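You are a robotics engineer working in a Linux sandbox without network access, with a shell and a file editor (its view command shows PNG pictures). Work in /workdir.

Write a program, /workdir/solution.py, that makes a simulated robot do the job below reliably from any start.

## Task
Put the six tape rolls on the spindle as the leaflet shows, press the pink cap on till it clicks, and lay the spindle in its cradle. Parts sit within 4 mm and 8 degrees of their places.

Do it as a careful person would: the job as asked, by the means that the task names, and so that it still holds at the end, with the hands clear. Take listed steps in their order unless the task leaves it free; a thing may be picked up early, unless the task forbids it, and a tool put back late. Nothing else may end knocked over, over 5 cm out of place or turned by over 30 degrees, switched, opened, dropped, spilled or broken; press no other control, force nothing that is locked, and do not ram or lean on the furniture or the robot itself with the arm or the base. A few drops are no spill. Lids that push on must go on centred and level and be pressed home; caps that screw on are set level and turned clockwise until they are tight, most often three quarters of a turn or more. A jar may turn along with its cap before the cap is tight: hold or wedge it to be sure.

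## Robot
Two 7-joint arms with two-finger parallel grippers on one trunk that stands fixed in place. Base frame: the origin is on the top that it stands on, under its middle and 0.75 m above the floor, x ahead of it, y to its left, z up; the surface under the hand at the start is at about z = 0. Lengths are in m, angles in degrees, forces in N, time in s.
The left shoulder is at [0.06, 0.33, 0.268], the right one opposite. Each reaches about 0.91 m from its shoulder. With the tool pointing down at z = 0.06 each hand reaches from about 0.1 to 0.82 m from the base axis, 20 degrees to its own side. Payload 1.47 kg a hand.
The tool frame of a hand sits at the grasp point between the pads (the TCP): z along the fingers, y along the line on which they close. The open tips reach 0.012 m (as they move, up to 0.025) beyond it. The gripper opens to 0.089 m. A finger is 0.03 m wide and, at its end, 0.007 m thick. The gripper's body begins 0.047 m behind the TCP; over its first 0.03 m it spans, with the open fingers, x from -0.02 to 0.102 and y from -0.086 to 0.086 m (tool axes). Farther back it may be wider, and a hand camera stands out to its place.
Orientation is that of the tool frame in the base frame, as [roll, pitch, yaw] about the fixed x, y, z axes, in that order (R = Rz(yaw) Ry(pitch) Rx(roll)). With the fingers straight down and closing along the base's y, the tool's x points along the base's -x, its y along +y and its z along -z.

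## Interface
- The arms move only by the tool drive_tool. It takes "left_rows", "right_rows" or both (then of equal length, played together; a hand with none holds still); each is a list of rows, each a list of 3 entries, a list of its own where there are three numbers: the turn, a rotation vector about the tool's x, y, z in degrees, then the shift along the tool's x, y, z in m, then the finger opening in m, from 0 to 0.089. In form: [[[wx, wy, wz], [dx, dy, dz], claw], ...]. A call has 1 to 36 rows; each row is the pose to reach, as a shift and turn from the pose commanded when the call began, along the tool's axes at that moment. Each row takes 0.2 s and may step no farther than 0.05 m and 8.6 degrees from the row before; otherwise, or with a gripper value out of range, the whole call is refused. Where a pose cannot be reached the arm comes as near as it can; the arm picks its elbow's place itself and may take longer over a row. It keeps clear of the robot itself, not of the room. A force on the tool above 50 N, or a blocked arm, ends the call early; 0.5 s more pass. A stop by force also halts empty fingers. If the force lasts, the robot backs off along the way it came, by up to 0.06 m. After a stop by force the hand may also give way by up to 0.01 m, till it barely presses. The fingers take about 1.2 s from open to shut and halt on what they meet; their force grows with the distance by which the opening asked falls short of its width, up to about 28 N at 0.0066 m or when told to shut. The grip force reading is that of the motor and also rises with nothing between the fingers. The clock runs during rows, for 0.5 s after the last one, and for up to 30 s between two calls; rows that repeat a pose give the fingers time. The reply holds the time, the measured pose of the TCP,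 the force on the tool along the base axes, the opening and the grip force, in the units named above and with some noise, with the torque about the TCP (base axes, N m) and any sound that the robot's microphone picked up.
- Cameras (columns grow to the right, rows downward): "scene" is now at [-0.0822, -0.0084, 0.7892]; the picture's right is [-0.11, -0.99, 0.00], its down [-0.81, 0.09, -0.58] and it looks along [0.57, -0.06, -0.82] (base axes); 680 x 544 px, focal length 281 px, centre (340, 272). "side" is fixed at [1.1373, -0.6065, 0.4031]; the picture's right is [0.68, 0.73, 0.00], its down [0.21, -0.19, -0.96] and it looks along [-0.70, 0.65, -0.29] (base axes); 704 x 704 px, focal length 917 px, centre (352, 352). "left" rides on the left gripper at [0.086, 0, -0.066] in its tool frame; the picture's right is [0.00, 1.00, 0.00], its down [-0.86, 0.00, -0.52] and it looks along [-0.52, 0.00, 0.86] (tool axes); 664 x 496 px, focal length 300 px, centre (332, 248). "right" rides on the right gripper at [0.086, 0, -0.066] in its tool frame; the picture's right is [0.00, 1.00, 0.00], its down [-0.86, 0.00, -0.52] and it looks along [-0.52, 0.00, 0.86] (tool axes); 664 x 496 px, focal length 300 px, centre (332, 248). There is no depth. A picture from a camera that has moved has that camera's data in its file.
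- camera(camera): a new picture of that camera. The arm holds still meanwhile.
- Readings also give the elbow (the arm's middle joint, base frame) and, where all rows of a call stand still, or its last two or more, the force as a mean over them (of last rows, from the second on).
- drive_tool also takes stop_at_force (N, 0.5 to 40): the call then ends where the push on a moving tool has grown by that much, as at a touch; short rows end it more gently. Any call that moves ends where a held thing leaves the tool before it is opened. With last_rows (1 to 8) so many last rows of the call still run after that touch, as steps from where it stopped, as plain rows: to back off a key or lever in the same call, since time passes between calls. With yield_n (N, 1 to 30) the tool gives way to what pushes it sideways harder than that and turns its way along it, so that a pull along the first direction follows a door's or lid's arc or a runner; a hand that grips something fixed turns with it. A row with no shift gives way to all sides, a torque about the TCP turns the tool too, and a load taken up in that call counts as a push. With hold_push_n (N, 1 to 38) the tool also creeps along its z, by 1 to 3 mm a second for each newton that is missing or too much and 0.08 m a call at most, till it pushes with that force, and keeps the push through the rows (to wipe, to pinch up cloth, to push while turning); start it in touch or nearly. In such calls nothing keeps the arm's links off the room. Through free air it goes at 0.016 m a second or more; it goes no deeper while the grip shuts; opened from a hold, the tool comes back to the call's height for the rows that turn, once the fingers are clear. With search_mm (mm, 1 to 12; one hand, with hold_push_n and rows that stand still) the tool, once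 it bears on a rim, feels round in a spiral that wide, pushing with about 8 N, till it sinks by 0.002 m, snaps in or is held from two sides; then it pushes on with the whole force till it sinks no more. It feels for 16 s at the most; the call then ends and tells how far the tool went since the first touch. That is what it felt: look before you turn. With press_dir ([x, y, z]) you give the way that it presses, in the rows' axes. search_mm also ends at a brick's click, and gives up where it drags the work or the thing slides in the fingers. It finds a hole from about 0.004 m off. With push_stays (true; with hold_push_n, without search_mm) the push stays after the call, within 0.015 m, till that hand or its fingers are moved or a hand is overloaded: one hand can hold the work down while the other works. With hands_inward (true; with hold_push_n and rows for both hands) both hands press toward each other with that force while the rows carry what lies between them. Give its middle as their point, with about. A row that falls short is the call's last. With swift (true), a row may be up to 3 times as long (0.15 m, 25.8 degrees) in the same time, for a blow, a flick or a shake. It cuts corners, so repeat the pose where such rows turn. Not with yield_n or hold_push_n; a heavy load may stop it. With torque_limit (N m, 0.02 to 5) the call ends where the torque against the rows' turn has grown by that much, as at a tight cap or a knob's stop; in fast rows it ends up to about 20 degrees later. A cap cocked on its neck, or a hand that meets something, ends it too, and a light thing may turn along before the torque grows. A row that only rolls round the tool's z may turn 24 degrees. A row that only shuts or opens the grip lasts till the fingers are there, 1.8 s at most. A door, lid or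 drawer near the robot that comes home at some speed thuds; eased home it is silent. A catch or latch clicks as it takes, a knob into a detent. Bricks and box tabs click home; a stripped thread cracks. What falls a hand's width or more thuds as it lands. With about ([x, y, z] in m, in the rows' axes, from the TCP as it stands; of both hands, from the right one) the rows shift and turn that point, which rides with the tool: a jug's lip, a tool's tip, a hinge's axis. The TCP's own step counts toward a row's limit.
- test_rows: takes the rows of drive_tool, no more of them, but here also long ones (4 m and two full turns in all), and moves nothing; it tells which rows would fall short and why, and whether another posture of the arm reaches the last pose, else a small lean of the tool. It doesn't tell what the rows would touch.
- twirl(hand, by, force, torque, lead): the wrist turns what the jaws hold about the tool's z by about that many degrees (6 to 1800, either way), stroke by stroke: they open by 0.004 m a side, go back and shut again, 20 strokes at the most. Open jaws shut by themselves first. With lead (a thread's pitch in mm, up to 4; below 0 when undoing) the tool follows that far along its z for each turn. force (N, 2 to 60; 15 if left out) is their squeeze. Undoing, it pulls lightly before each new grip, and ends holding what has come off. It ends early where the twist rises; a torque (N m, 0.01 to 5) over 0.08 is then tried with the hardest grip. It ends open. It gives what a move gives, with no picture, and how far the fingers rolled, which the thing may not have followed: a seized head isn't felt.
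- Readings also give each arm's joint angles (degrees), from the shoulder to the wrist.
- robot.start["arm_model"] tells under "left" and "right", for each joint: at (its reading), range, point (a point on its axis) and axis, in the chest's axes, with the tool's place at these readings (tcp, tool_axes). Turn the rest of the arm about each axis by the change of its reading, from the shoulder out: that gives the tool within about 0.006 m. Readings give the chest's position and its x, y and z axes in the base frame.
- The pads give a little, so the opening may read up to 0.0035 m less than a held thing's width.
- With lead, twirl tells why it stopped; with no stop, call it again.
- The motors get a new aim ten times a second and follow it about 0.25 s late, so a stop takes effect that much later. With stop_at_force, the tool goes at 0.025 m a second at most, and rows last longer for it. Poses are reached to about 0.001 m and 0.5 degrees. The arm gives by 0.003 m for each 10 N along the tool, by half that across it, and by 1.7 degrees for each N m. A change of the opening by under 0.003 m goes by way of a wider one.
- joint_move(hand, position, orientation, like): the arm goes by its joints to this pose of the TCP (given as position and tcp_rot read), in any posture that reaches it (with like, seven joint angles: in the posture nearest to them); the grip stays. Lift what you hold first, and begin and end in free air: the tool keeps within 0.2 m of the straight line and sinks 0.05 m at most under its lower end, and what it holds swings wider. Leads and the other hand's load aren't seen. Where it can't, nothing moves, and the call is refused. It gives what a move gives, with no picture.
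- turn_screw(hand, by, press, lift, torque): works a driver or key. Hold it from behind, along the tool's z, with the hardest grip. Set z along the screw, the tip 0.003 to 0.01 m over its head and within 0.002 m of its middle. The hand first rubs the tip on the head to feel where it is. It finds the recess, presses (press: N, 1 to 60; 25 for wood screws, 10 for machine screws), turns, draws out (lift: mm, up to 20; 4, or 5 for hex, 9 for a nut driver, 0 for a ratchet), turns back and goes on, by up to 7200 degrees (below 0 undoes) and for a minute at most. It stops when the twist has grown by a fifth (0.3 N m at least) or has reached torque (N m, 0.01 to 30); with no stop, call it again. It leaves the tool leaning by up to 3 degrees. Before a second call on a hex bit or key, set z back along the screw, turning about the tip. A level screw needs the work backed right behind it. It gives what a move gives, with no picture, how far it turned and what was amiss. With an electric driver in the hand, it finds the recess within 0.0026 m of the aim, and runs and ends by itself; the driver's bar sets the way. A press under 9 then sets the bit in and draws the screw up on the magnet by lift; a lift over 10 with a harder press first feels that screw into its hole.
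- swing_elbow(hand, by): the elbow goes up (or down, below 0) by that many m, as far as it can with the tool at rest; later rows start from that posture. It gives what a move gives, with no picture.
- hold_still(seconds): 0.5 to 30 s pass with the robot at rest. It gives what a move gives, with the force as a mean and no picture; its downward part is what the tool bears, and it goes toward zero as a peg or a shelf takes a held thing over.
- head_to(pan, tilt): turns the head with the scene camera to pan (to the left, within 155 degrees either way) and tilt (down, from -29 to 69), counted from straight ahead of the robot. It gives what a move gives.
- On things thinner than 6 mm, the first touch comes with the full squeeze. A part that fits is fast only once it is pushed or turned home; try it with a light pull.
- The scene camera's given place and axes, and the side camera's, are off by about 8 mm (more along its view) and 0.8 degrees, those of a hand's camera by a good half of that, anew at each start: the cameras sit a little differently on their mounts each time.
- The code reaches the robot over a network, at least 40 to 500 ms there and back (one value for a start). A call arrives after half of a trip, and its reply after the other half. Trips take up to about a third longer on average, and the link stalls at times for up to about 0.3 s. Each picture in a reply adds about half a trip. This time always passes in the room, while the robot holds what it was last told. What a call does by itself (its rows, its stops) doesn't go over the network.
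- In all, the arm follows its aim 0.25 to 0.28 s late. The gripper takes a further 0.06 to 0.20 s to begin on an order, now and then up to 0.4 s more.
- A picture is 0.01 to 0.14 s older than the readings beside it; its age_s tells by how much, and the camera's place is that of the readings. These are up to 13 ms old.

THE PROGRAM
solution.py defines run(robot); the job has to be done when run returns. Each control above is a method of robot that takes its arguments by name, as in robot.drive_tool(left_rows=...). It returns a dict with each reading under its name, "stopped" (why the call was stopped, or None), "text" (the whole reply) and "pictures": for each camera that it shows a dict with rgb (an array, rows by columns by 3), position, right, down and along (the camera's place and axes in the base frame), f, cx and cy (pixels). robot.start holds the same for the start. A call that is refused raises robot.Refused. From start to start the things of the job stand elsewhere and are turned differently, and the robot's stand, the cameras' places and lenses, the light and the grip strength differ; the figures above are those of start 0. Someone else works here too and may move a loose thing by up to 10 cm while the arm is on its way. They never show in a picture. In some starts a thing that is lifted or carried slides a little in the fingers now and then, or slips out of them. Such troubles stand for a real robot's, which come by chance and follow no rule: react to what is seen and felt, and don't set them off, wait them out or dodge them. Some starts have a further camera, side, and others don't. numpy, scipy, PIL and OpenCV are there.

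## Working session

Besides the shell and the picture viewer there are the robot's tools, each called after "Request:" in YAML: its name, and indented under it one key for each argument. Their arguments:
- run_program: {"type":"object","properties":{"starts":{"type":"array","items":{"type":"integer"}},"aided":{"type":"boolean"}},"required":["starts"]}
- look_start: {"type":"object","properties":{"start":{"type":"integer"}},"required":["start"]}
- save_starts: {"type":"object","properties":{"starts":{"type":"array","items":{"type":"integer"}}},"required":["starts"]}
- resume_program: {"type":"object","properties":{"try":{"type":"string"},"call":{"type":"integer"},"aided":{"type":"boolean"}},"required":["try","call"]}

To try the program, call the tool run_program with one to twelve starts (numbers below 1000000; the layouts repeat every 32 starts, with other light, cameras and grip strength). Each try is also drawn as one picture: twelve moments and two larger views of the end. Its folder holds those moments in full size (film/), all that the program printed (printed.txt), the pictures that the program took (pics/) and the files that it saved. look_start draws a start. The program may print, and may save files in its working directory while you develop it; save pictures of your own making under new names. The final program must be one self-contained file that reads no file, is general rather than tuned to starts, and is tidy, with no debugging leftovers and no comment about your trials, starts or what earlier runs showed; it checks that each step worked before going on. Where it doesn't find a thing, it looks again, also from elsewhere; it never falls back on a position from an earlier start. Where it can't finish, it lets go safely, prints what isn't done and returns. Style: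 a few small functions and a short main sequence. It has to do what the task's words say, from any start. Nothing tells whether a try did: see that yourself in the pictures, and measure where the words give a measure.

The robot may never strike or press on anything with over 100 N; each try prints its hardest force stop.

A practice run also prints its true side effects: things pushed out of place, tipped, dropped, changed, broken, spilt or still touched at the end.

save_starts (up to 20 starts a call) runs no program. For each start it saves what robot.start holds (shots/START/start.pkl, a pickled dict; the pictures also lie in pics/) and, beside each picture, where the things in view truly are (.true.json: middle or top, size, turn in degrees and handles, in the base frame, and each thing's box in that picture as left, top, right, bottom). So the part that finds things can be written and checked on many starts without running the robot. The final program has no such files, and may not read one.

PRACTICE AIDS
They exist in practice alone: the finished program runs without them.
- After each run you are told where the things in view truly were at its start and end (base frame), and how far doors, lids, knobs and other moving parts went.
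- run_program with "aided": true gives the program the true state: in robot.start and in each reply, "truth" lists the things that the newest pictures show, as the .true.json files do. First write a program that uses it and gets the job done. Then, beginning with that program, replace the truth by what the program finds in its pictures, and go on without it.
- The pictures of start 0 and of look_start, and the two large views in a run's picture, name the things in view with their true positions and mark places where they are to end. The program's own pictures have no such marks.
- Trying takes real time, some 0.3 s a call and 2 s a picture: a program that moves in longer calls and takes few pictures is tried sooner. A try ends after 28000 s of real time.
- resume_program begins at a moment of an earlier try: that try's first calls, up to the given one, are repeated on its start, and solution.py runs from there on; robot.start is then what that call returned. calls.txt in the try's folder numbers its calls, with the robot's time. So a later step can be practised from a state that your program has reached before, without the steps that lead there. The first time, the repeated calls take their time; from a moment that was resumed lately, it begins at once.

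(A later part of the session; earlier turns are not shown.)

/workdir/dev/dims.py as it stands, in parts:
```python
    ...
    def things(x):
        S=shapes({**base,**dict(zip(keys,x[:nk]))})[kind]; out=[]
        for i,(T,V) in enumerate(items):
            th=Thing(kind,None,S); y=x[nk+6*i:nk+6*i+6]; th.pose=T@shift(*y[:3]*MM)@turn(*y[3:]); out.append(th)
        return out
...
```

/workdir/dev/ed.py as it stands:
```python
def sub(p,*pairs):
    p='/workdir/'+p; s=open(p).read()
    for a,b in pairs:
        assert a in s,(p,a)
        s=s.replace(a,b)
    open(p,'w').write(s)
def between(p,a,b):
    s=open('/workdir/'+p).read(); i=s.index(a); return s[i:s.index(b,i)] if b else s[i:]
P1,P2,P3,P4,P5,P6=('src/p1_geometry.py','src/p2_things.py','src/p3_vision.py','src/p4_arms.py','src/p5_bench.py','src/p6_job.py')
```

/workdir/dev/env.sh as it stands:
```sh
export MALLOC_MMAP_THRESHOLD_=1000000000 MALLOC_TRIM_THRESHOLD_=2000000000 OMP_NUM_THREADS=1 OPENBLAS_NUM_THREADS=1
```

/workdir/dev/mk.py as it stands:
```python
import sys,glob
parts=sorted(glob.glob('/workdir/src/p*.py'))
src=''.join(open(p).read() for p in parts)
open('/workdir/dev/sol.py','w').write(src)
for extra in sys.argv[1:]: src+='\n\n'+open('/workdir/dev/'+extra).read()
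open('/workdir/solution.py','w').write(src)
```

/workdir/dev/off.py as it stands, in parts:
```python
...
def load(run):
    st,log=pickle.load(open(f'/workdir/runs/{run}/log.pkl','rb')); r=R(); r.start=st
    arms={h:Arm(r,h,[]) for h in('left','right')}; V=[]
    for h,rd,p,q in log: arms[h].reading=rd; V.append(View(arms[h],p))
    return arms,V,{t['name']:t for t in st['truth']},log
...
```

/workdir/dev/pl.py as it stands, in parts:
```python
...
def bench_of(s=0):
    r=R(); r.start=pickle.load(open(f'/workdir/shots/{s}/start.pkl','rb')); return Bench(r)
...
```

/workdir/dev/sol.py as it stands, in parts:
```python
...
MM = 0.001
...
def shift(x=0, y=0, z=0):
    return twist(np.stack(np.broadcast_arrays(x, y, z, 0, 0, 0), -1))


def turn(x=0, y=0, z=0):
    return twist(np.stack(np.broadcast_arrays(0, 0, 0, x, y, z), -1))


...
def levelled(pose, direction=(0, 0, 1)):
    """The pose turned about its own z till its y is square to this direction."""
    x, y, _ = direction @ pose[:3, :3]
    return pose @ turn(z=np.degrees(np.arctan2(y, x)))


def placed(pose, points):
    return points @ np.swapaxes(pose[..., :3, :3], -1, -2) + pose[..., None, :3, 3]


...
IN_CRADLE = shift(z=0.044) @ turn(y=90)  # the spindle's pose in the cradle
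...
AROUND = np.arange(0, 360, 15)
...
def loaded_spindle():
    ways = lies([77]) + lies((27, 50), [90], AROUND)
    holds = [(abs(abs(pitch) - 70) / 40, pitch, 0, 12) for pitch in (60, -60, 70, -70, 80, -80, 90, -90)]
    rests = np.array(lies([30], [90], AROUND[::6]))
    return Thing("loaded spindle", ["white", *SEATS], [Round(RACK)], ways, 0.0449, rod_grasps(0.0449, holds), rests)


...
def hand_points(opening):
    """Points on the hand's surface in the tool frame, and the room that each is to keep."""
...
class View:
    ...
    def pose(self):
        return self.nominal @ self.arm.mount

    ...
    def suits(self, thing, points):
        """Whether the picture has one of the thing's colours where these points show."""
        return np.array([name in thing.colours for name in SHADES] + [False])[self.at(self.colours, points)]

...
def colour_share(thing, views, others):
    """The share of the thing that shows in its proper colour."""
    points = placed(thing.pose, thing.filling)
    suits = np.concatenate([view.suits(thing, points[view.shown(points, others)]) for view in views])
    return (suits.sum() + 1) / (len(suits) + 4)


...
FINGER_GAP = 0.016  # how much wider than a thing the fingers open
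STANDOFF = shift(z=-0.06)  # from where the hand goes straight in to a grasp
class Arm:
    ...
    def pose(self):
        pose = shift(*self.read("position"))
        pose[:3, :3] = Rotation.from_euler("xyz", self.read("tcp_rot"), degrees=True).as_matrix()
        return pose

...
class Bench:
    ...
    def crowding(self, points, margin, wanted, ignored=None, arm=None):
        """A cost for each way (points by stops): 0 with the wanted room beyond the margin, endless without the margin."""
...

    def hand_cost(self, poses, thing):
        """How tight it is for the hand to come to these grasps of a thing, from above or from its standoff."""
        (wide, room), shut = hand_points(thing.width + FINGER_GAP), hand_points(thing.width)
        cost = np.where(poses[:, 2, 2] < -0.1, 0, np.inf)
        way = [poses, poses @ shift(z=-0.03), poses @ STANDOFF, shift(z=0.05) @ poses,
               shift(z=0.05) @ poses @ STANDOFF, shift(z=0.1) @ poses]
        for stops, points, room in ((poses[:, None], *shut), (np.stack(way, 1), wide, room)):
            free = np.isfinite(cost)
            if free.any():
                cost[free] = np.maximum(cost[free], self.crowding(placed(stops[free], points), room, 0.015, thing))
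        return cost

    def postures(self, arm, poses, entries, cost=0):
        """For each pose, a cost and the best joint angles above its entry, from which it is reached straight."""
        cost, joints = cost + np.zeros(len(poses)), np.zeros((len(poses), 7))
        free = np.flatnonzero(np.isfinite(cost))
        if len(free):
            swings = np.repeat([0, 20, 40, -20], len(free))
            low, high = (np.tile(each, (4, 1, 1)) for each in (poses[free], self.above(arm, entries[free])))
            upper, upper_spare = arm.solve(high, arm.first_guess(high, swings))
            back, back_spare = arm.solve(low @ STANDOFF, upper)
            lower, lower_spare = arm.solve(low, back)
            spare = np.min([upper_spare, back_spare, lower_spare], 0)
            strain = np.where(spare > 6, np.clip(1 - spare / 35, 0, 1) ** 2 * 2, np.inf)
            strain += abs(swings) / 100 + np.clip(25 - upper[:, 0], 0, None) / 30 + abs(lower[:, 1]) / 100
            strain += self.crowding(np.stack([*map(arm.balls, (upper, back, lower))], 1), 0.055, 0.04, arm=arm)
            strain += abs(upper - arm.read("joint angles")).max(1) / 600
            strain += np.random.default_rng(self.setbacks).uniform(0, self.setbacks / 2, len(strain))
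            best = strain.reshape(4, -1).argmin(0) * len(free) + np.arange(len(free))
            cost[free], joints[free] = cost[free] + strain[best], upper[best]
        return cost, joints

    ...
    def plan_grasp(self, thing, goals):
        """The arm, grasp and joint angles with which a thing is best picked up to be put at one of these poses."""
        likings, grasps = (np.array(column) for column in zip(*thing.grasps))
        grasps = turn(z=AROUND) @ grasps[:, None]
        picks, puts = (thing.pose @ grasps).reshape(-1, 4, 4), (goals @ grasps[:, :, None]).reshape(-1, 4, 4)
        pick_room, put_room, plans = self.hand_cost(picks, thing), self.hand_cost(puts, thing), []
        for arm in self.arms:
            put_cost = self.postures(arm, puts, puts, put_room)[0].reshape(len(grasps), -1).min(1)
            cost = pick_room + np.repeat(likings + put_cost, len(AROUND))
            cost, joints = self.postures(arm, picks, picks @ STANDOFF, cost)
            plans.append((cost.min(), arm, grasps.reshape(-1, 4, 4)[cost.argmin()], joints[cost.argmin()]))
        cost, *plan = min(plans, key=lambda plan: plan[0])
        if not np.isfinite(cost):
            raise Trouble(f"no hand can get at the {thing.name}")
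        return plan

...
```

```bash
cd /workdir/dev; . ./env.sh; cat > t2.py <<'E'
from ed import *
sub(P3,("return (suits.sum() + 1) / (len(suits) + 4)","return (suits.sum() + 4) / (len(suits) + 8)"))
sub(P2,('''    holds = [(abs(abs(pitch) - 70) / 40, pitch, 0, 12) for pitch in (60, -60, 70, -70, 80, -80, 90, -90)]
''','''    holds = [(abs(abs(pitch) - 70) / 40 + 2 * (beyond < 12), pitch, 0, beyond)
             for pitch in (60, -60, 70, -70, 80, -80, 90, -90) for beyond in (12, 5)]
'''))
sub(P5,("grasps = turn(z=AROUND) @ grasps[:, None]","grasps = turn(z=AROUND + 4 * self.setbacks) @ grasps[:, None]"),
(between(P5,"    def hand_cost(","    def postures("),'''    def hand_cost(self, poses, thing):
        """How tight it is for the hand to come to these grasps of a thing, from above or from its standoff.

        After setbacks it makes do with less room, so that the fingers may brush past a neighbour.
        """
        cost, leeway = np.where(poses[:, 2, 2] < -0.1, 0, np.inf), np.clip(self.setbacks - 1, 0, 5) * MM
        way = [poses, poses @ shift(z=-0.03), poses @ STANDOFF, shift(z=0.05) @ poses,
               shift(z=0.05) @ poses @ STANDOFF, shift(z=0.1) @ poses]
        for stops, opening in ((poses[:, None], thing.width), (np.stack(way, 1), thing.width + FINGER_GAP)):
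            free, (points, room) = np.isfinite(cost), hand_points(opening)
            tightness = self.crowding(placed(stops[free], points), room - leeway, 0.015 + leeway, thing)
            cost[free] = np.maximum(cost[free], tightness)
        return cost

'''))
E
python3 t2.py; python3 mk.py hooks.py; cat > t.py <<'E'
from pl import *
M=pickle.load(open('/workdir/runs/017_start34/meas.pkl','rb')); b=bench_of(2); by={t.name:t for t in b.things.values()}
for m in M:
    if m[0] in('leaflet','cradle','loaded spindle') and m[6]>.4: by[m[0]].pose=m[5]
b.things['mat'].pose=shift(.45,-.04,0); b.things['socket'].pose=shift(.39,-.04,0); p=by['loaded spindle'].pose
for dx in(0,-.006,.006):
  for b.setbacks in range(1,9):
    th=by['loaded spindle']; th.pose=levelled(shift(x=dx)@p)
    try: arm,g,j=b.plan_grasp(th,b['cradle'].pose@shift(z=-MM)@turn(z=[0,180])@IN_CRADLE); print(dx,b.setbacks,arm.side,(th.pose@g)[:3,2],(th.pose@g)[:3,3])
    except Trouble as e: print(dx,b.setbacks,'no')
E
python3 t.py; grep -n "joint_move\|drive_tool" ../runs/017_start34/calls.txt | tail -2; grep -n -B3 "loaded spindle is not in" ../runs/017_start34/dev.log | cut -c1-150
```

```text
0 1 no
0 2 no
0 3 right [-0.307 -0.036 -0.951] [ 0.299 -0.094  0.04 ]
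0 4 right [-0.241 -0.026 -0.97 ] [ 0.298 -0.094  0.04 ]
0 5 left [-0.195  0.156 -0.968] [ 0.297 -0.098  0.04 ]
0 6 right [-0.356 -0.043 -0.934] [ 0.297 -0.094  0.033]
0 7 right [-0.311  0.139 -0.94 ] [ 0.297 -0.096  0.033]
0 8 right [-0.224 -0.024 -0.974] [ 0.297 -0.094  0.04 ]
-0.006 1 no
-0.006 2 no
-0.006 3 no
-0.006 4 right [-0.481 -0.061 -0.875] [ 0.296 -0.094  0.038]
-0.006 5 right [-0.438  0.121 -0.891] [ 0.295 -0.097  0.039]
-0.006 6 right [-0.375  0.13  -0.918] [ 0.292 -0.096  0.033]
-0.006 7 right [-0.311  0.139 -0.94 ] [ 0.293 -0.097  0.04 ]
-0.006 8 right [-0.483  0.114 -0.868] [ 0.296 -0.097  0.038]
0.006 1 right [-0.19  -0.019 -0.982] [ 0.303 -0.094  0.04 ]
0.006 2 no
0.006 3 right [-0.307 -0.036 -0.951] [ 0.305 -0.094  0.04 ]
0.006 4 right [-0.241 -0.026 -0.97 ] [ 0.304 -0.094  0.04 ]
0.006 5 right [-0.195  0.156 -0.968] [ 0.303 -0.098  0.04 ]
0.006 6 right [-0.128  0.165 -0.978] [ 0.302 -0.098  0.04 ]
0.006 7 right [-0.291 -0.033 -0.956] [ 0.303 -0.094  0.033]
0.006 8 right [-0.224 -0.024 -0.974] [ 0.303 -0.094  0.04 ]
834:834 1620.5 s joint_move
837:837 1625.2 s joint_move
483-  #578 1189.8 l drive  [404.6 -22.3 177. ] w50.4 F [0.7 0.2 0.2] q [ 31  16  -9 119  64  76 -93]  y399 L88  
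484-  #579 1191.7 l drive  [404.6 -22.3 176.9] w0.0 F [-0.2 -0.1  0.3] q [ 31  16  -9 119  64  76 -93]  y399 L88  
485-  #580 1193.5 l joint  [422.1 -17.7 155.3] w0.0 F [ 0.5 -0.6  0.1] q [ 35  17 -11 116  56  69 -50] dq3 y387 L94  
486:TROUBLE the loaded spindle is not in the fingers
```

```bash
cd /workdir; ls; wc -l src/*.py; cat dev/mk.py; cat dev/hooks.py; cat dev/st.py
```

```text
dev
pics
runs
shots
show_truth.py
solution.py
src
start0
  157 src/p1_geometry.py
  117 src/p2_things.py
  251 src/p3_vision.py
  153 src/p4_arms.py
  255 src/p5_bench.py
  129 src/p6_job.py
 1062 total
import sys,glob
parts=sorted(glob.glob('/workdir/src/p*.py'))
src=''.join(open(p).read() for p in parts)
open('/workdir/dev/sol.py','w').write(src)
for extra in sys.argv[1:]: src+='\n\n'+open('/workdir/dev/'+extra).read()
open('/workdir/solution.py','w').write(src)
import pickle as _pk, time as _tm, traceback as _tb, os as _os
np.set_printoptions(suppress=True,linewidth=200,precision=1)
_LOG=open('dev.log','w'); _S={'n':0,'truth':{},'t':0,'ims':[],'bench':None,'calls':[]}
_NM={'spindle':'tape spindle','loaded spindle':'tape spindle','cradle':'wooden cradle','pink cap':'end cap',**{c+' roll':c+' tape roll' for c in ROLLS}}
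def _L(*a): print(*a,file=_LOG,flush=True)
class _Robot:
    def __init__(s,r): s._r=r; s.start=r.start; s.Refused=r.Refused
    def __getattr__(s,name):
        def call(**k):
            _S['n']+=1
            try: r=getattr(s._r,name)(**k)
            except s._r.Refused as e: _L('  #%d'%_S['n'],name,'REFUSED',e); _S['calls'].append((name,k,str(e))); raise
            _S['calls'].append((name,k,r))
            if 'truth' in r: _S['truth']={t['name']:t for t in r['truth']}
            if name in('drive_tool','joint_move'):
                h=k.get('hand') or('left' if 'left_rows' in k else 'right'); o={a:b for a,b in k.items() if a in('stop_at_force','hold_push_n','search_mm')}
                q=np.array(r[h+'_joint angles']); b=_S['bench']; arm=b.arms[h=='right']; B=arm.balls(q[None])[0]; lf=b.things['leaflet']
                extra={a:v for a,v in r.items() if not a.startswith(('left','right','chest','head')) and a not in('t','text','pictures','truth','stopped')}
                _L('  #%d %.1f'%(_S['n'],r['t']),h[0],name[:5],o or '',np.array(r[h+'_position'])*1e3,'w%.1f'%(r[h+'_gripper_width']*1e3),'F',np.array(r[h+'_ft_force']),'q',q.round().astype(int),
                   'dq%.0f'%abs(q-k['like']).max() if 'like' in k else '','y%.0f'%(abs(B[:,1]).max()*1e3+55),'' if lf.pose is None else 'L%.0f'%(lf.distance(B,1).min()*1e3-55),(r['stopped'] or '').replace('the force on the tool changed by as much as was asked','touch')[:90].split(';')[0],{a:v for a,v in extra.items() if not a.startswith('stopped')} or '')
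            return r
        return call
def _overlay(th,v,others,label,size=330):
    uv=v.project(placed(th.pose,v.contour(th,others)[0])); c=v.project(placed(th.pose,th.corners)); half=min(330,np.ptp(c,axis=0).max()*.6); c=c.mean(0); k=size/2/half
    M=np.array([[k,0,(half-c[0])*k],[0,k,(half-c[1])*k]]); m=cv2.warpAffine(v.image,M,(size,size),flags=cv2.INTER_CUBIC).clip(0,255).astype(np.uint8)
    for p in uv: cv2.circle(m,tuple(np.round(M@[*p,1]).astype(int).tolist()),1,(0,255,0),-1)
    cv2.putText(m,label,(3,14),0,.5,(255,0,0),2); return m
_measure=measure; _S['meas']=[]; _vinit=View.__init__
def _vi(s,*a): _vinit(s,*a); s.n=_S['n']
View.__init__=_vi
def measure(thing,views,slack,others=(),*a):
    p0=thing.pose; s=_measure(thing,views,slack,others,*a); t=_S['truth'].get(_NM.get(thing.name)); e=''
    if t:
        c=placed(thing.pose,np.array([[0,0,.028*(thing.name=='cradle')]]))[0]; e=('err',(c-t['centre'])*1e3,'tilt %.1f/%d'%(np.degrees(np.arccos(min(1,thing.pose[2,2]))),t['tilt']))
    d=inv(p0)@thing.pose; _S['meas'].append((thing.name,[v.n for v in views],p0,slack,[(o.name,o.pose) for o in others],thing.pose,s,t))
    _L('    M%d'%len(views),thing.name,'sup %.2f col %.2f'%(s,colour_share(thing,views,others)),'moved',d[:3,3]*1e3,turn_of(d),*e)
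    if len(views)==1: _S['ims'].append(_overlay(thing,views[0],others,'#%d %s %.2f'%(_S['n'],thing.name,s)))
    return s
_binit=Bench.__init__
def _init(s,r): _binit(s,r); _S['bench']=s
Bench.__init__=_init
_tinit=Trouble.__init__
def _t(s,*a): _tinit(s,*a); _L('TROUBLE',*a)
Trouble.__init__=_t
def _wrap(name):
    f=globals()[name]
    def g(b,*a): _L('==',name,*a,'cpu %.0f'%_tm.process_time()); return f(b,*a)
    globals()[name]=g
for _n in('stand_spindle','thread','press_cap','lay_down'):
    if _n in globals(): _wrap(_n)
_run=run
def run(robot):
    try: _run(_Robot(robot))
    except Exception: _L(_tb.format_exc()); print('CRASH',_tb.format_exc()[-300:])
    finally:
        _L('END cpu %.0f'%_tm.process_time()); I=_S['ims']
        for j in range(0,len(I),24):
            J=I[j:j+24]; J+=[0*J[0]]*(-len(J)%6); cv2.imwrite('fits%d.png'%(j//24),np.vstack([np.hstack(J[i:i+6]) for i in range(0,len(J),6)])[...,::-1])
        _pk.dump(_S['meas'],open('meas.pkl','wb')); _pk.dump((robot.start,_S['calls']),open('calls.pkl','wb'))
ATTEMPTS=7
# summary of runs: supports/errors per thing, troubles, sounds, stops
import sys,glob,re,pickle,numpy as np,collections
np.set_printoptions(suppress=True,linewidth=200,precision=1)
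S=collections.defaultdict(list)
for d in sorted(sum((glob.glob(f'/workdir/runs/{a}_start*') for a in sys.argv[1:]),[])):
    L=open(d+'/dev.log').read().split('\n'); ev=[]; step=''; pecks=collections.Counter()
    for l in L:
        if l.startswith('=='): step=' '.join(l.split()[1:-2])
        if 'TROUBLE' in l or 'REFUSED' in l or 'Error' in l: ev.append(f'[{step}] '+l.strip()[:70])
        if 'heard' in l and 'snap' not in l: ev.append(f'[{step}] '+l.split()[0]+l[l.index('heard')+7:-1])
        if "'stop_at_force': 6}" in l: pecks[step]+=1/3
        m=re.match(r'    M(\d+) (.*) sup ([\d.]+)',l)
        if m: S[re.sub(r'\w+ roll','roll',m[2])+('1' if m[1]=='1' else 'N')].append((float(m[3]),d[-11:],step))
    mins=[int(x) for l in L for x in re.findall(r' L(-?\d+)',l)]; ys=[int(x) for l in L for x in re.findall(r' y(\d+)',l)]
    print(d[14:],L[-2],'leaflet',min(mins),'y',max(ys),{k:round(v) for k,v in pecks.items() if v>1.1} or '')
    for e in ev: print('     ',e)
for k,v in sorted(S.items()):
    v.sort(); print(k,len(v),'median',v[len(v)//2][0],'lowest',[x[0] for x in v[:8]])
```

```bash
cd /workdir; cat src/p1*.py src/p2*.py
```

```text
"""Build the washi tape rack: rolls onto the spindle, cap on, spindle into the cradle.

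The spindle is loaded while it stands in the wooden socket on the mat. Things are found by
their colour and measured by fitting their outlines to the pictures of the hand cameras.
Poses are 4 x 4 matrices in the base frame; lengths are in m, profiles in mm, angles in degrees.
"""
import re
from contextlib import suppress
from functools import cached_property
from itertools import chain, product

import cv2
import numpy as np
from numpy.linalg import inv, norm
from scipy.spatial.transform import Rotation

ROLLS = ("red", "orange", "yellow", "green", "blue", "purple")  # the leaflet's order
MM = 0.001


class Trouble(Exception):
    """A step did not work out."""


# ---------------------------------------------------------------- geometry

def twist(steps):
    """Poses from rows of three shifts and a rotation vector."""
    steps = np.asarray(steps, float)
    pose = np.zeros(steps.shape[:-1] + (4, 4))
    turns = Rotation.from_rotvec(steps[..., 3:].reshape(-1, 3), degrees=True)
    pose[..., :3, :3] = turns.as_matrix().reshape(steps.shape[:-1] + (3, 3))
    pose[..., :3, 3], pose[..., 3, 3] = steps[..., :3], 1
    return pose


def shift(x=0, y=0, z=0):
    return twist(np.stack(np.broadcast_arrays(x, y, z, 0, 0, 0), -1))


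def turn(x=0, y=0, z=0):
    return twist(np.stack(np.broadcast_arrays(0, 0, 0, x, y, z), -1))


def turn_of(pose):
    return Rotation.from_matrix(pose[..., :3, :3]).as_rotvec(degrees=True)


def levelled(pose, direction=(0, 0, 1)):
    """The pose turned about its own z till its y is square to this direction."""
    x, y, _ = direction @ pose[:3, :3]
    return pose @ turn(z=np.degrees(np.arctan2(y, x)))


def placed(pose, points):
    return points @ np.swapaxes(pose[..., :3, :3], -1, -2) + pose[..., None, :3, 3]


def unit(vectors):
    return vectors / (norm(vectors, axis=-1, keepdims=True) + 1e-12)


def grid(*axes):
    return np.stack(np.meshgrid(*axes, indexing="ij"), -1)


def polygon_distance(corners, a, b):
    """Signed distance of the points (a, b) from a polygon, below 0 inside."""
    side = np.roll(corners, -1, 0) - corners
    a, b = a[..., None] - corners[:, 0], b[..., None] - corners[:, 1]
    along = np.clip((a * side[:, 0] + b * side[:, 1]) / (side ** 2).sum(1), 0, 1)
    distance = np.hypot(a - along * side[:, 0], b - along * side[:, 1]).min(-1)
    crossed = ((b >= 0) != (b >= side[:, 1])) & ((a * side[:, 1] < b * side[:, 0]) == (side[:, 1] > 0))
    return np.where(crossed.sum(-1) % 2, -distance, distance)


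def line(start, end):
    count = int(np.clip(norm(np.subtract(end, start)) / (3 * MM), 2, 40))
    return np.linspace(start, end, count + 2)[1:-1]


class Round:
    """A profile of (radius, z) turned about an upright axis. A radius below 0 closes an end."""

    def __init__(self, profile, x=0, z=0):
        self.profile, self.middle = np.array(profile) * MM, np.array([x, 0, z]) * MM
        radius, heights = self.profile[:, 0].max(), self.profile[:, 1]
        self.bounds = self.middle + [[-radius, -radius, heights.min()], [radius, radius, heights.max()]]

    def distance(self, points):
        x, y, z = np.moveaxis(points - self.middle, -1, 0)
        return polygon_distance(self.profile, np.hypot(x, y), z)

    def curves(self, eye):
        x, y, _ = eye - self.middle
        for (radius, z), (next_radius, next_z) in zip(self.profile, np.roll(self.profile, -1, 0)):
            if radius > 0:
                angle = np.linspace(0, 2 * np.pi, int(radius / (0.4 * MM)) + 6, endpoint=False)
                yield self.middle + np.stack([radius * np.cos(angle), radius * np.sin(angle), z + 0 * angle], 1)
            if 0 < radius == next_radius < np.hypot(x, y) and next_z > z:
                for angle in np.arctan2(y, x) + np.arccos(radius / np.hypot(x, y)) * np.array([-1, 1]):
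                    rim = radius * np.cos(angle), radius * np.sin(angle)
                    yield self.middle + line((*rim, z), (*rim, next_z))


class Prism:
    """A profile of (y, z) drawn out along x."""

    def __init__(self, profile, *ends):
        self.profile, self.ends = np.array(profile) * MM, np.array(ends) * MM
        self.bounds = np.c_[self.ends, [self.profile.min(0), self.profile.max(0)]]

    def distance(self, points):
        x, y, z = np.moveaxis(points, -1, 0)
        across, along = polygon_distance(self.profile, y, z), np.maximum(self.ends[0] - x, x - self.ends[1])
        return np.where((across > 0) & (along > 0), np.hypot(across, along), np.maximum(across, along))

    def curves(self, eye):
        for corner, following in zip(self.profile, np.roll(self.profile, -1, 0)):
            yield line((self.ends[0], *corner), (self.ends[1], *corner))
            for x in self.ends:
                yield line((x, *corner), (x, *following))


class Thing:
    """A rigid thing: its looks, the ways it may lie, be held and be set down, and its pose once it is found."""

    def __init__(self, name, colours, parts, lies=(), width=None, grasps=(), rests=()):
        self.name, self.colours, self.parts, self.lies, self.pose = name, colours, parts, lies, None
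        self.width, self.grasps, self.rests = width, grasps, rests
        corners = np.vstack([part.bounds for part in parts])
        self.bounds = np.array([corners.min(0), corners.max(0)])
        self.corners = grid(*self.bounds.T).reshape(-1, 3)

    def distance(self, points, within=0.03):
        """Signed distance of points from the thing; beyond `within` it is only a lower bound."""
        local = placed(inv(self.pose), points)
        x, y, z = np.moveaxis(np.maximum(self.bounds[0] - local, local - self.bounds[1]), -1, 0)
        distance = np.maximum(np.maximum(x, y), z)
        near = distance < within
        distance[near] = np.min([part.distance(local[near]) for part in self.parts], 0)
        return distance

    def outline(self, eye):
        """Points and directions of the edges that a camera at `eye` may see, in the thing's frame."""
        curves = [curve for part in self.parts for curve in part.curves(placed(inv(self.pose), eye[None])[0])]
        return np.vstack(curves), unit(np.vstack([np.gradient(curve, axis=0) for curve in curves]))

    def scatter(self, low, high):
        """Points at a signed distance from `low` to `high`, in the thing's frame."""
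        points = np.random.default_rng(0).uniform(self.bounds[0] - high, self.bounds[1] + high, (20000, 3))
        distance = np.min([part.distance(points) for part in self.parts], 0)
        return points[(low < distance) & (distance < high)]

    @cached_property
    def filling(self):
        return self.scatter(-1, -MM)[:200]


# ---------------------------------------------------------------- the things of the job

SHADES = {  # (hue, saturation) of each colour, with the light balanced on the mat
    "red": [(0, 0.58), (357, 0.42)], "orange": [(27, 0.6), (25, 0.48)], "yellow": [(53, 0.6), (56, 0.42)],
    "green": [(142, 0.4), (100, 0.4)], "blue": [(216, 0.58), (215, 0.42)], "purple": [(258, 0.45), (255, 0.33)],
    "pink": [(330, 0.4), (315, 0.25)], "white": [(45, 0.09), (210, 0.07)], "mat": [(209, 0.2)],
    "wood": [(31, 0.47), (33, 0.4), (33, 0.32)], "table": [(41, 0.37), (42, 0.29), (46, 0.22)]}
MAT_RGB = np.array([0.9, 1.0, 1.1])

ROLL = [(22.45, -7.2), (22.45, 7.2), (16.9, 7.2), (15.4, 7.2), (15.4, -7.2), (16.9, -7.2)]
CAP = [(21, -3.75), (21, 3.75), (5.1, 3.75), (5.1, -3.75)]
SPINDLE = [(-9, -67), (5, -67), (5, -53), (21, -53), (21, -46), (14.3, -46), (14.3, 43.7), (12, 47), (4.9, 47),
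           (4.9, 66.2), (-9, 66.2)]
RACK = [*SPINDLE[:5], *((22.45, z) for z in range(-46, 45, 15)), (14, 44), (14, 46.8), (21, 46.8), (21, 54.2),
        (4.9, 54.2), *SPINDLE[-2:]]
SOCKET = [(18, 8), (18, 23), (5.2, 23), (5.2, 8)]
CRADLE_END = [(29.7, 12.4), (19.7, 40), (16, 56), (8.7, 56), (5.7, 52), (5.7, 42), (2.5, 39)]
SEATS = dict(zip(ROLLS, np.arange(-38.5, 38, 15)), pink=50.5)  # mm along the spindle from its middle
MAT_TOP = 8  # mm above the table
SOCKET_X = -60  # mm from the mat's middle
IN_SOCKET = shift(z=0.077)  # the spindle's pose in the socket
IN_CRADLE = shift(z=0.044) @ turn(y=90)  # the spindle's pose in the cradle
EITHER_SIDE_UP = turn(x=[0, 180])
AROUND = np.arange(0, 360, 15)


def mirrored(half):
    return half + [(-y, z) for y, z in reversed(half)]


def lies(heights, tilts=(0,), yaws=(0,)):
    return [shift(z=z * MM) @ turn(z=yaw) @ turn(y=tilt) for z in heights for tilt in tilts for yaw in yaws]


def hand_down(yaw=0, pitch=0):
    """Fingers down with the camera's side toward `yaw`; `pitch` lowers that side."""
    return turn(z=yaw) @ turn(x=180) @ turn(y=-np.asarray(pitch))


def ring(colour, profile, name):
    """A roll or the cap. It is held across its rim, with the pads' lowest corner just above its underside."""
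    radius, bottom = np.array(profile[0]) * MM
    grasps = []
    for pitch in (0, 12, -12, 25, -25, 40, -40, 55, -55):
        sideways = np.clip(0.6 * pitch, -9, 9) * MM
        height = bottom + 1.6 * MM + (15 * MM - abs(sideways)) * np.sin(np.radians(abs(pitch)))
        grasp = shift(z=height) @ hand_down(0, pitch) @ shift(-sideways, 0, -fingertip(2 * radius))
        grasps += [(abs(pitch) / 25 + (pitch < 0) / 2, side @ grasp) for side in EITHER_SIDE_UP]
    ways = lies((6, 11, 16, 23, 31)) + lies([27], [90], AROUND[:12])
    rests = shift(z=MAT_TOP * MM - bottom) @ EITHER_SIDE_UP
    return Thing(name, [colour], [Round(profile)], ways, 2 * radius, grasps, rests)


def rod_grasps(width, holds):
    """Grasps across the spindle. A hold is its cost, pitch, height, and how far the tips pass the axis."""
    return [(cost, shift(z=height * MM) @ hand_down(0, pitch) @ shift(z=beyond * MM - fingertip(width)))
            for cost, pitch, height, beyond in holds]


def bare_spindle():
    ways = lies((67, 75))
    for height, tilt in ((64, 25), (54, 45), (40, 65), (23, 93)):
        ways += lies([height], [tilt], AROUND)
    holds = [(abs(pitch) / 60 + (beyond < 12) / 3, pitch, 21, beyond)
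             for pitch in (0, 20, -20, 45, -45, 60, -60, 75, -75) for beyond in (12, 6)]
    rests = np.array(lies([75]) + lies([24], [95], AROUND[::6]))
    return Thing("spindle", ["white"], [Round(SPINDLE)], ways, 0.0286, rod_grasps(0.0286, holds), rests)


def loaded_spindle():
    ways = lies([77]) + lies((27, 50), [90], AROUND)
    holds = [(abs(abs(pitch) - 70) / 40 + 2 * (beyond < 12), pitch, 0, beyond)
             for pitch in (60, -60, 70, -70, 80, -80, 90, -90) for beyond in (12, 5)]
    rests = np.array(lies([30], [90], AROUND[::6]))
    return Thing("loaded spindle", ["white", *SEATS], [Round(RACK)], ways, 0.0449, rod_grasps(0.0449, holds), rests)


def catalogue():
    end, askew = mirrored(CRADLE_END), np.arange(-9, 10, 3)
    cradle = [Prism(mirrored([(31.6, 2.8), (31.6, 12.4)]), -62.5, 62.5), Prism(end, 55.3, 62.7), Prism(end, -62.7, -55.3)]
    mat = [Prism(mirrored([(259.6, 0), (259.6, MAT_TOP)]), -129.6, 129.6), Round(SOCKET, x=SOCKET_X)]
    leaflet = [Prism([(0, 0), (10, 0), (143, 260), (135, 265)], -210, 210)]
    return {**{colour: ring(colour, ROLL, f"{colour} roll") for colour in ROLLS},
            "pink": ring("pink", CAP, "pink cap"), "spindle": bare_spindle(), "rack": loaded_spindle(),
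            "cradle": Thing("cradle", ["wood"], cradle, lies((1, 7), [0], np.arange(0, 180, 10))),
            "mat": Thing("mat", ["mat"], mat, lies([0], [0], askew)),
            "socket": Thing("socket", ["wood"], [Round(SOCKET)]),
            "leaflet": Thing("leaflet", ["white"], leaflet, lies([0], [0], 90 + askew))}


def fingertip(opening):
    """How far the fingertips reach beyond the TCP."""
    return np.sqrt(0.055 ** 2 - (opening / 2 - 0.009) ** 2) - 0.03


def finger_boxes(opening):
    """Corners (low, high) of the fingertips, fingers and finger links in the tool frame."""
    gap, tip = opening / 2 / MM, fingertip(opening) / MM
    boxes = np.array([[(-15, gap, tip - 11), (15, gap + 7, tip)], [(-15, gap, tip - 45), (15, gap + 13, tip - 11)],
                      [(-9, gap, -85), (9, 54 + 0.75 * gap, tip - 48)]])
    return np.vstack([boxes, np.sort(boxes * [1, -1, 1], 1)]) * MM


def hand_points(opening):
    """Points on the hand's surface in the tool frame, and the room that each is to keep."""
    body = np.array([[(-20, -50, -90), (30, 50, -47)], [(-38, -45, -150), (38, 45, -90)],
                     [(-55, -17, -115), (-30, 17, -75)], [(76, -14, -95), (106, 14, -60)],
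                     [(38, -8, -125), (76, 8, -90)]]) * MM
    points, room = [], []
    for boxes, spacing, margin in ((finger_boxes(opening), 0.011, 0.001), (body, 0.018, 0.006)):
        for low, high in boxes:
            cells = grid(*(np.linspace(a, b, int((b - a) / spacing) + 2) for a, b in zip(low, high))).reshape(-1, 3)
            points.append(cells[((cells == low) | (cells == high)).any(1)])
            room += [margin] * len(points[-1])
    return np.vstack(points), np.array(room)
```

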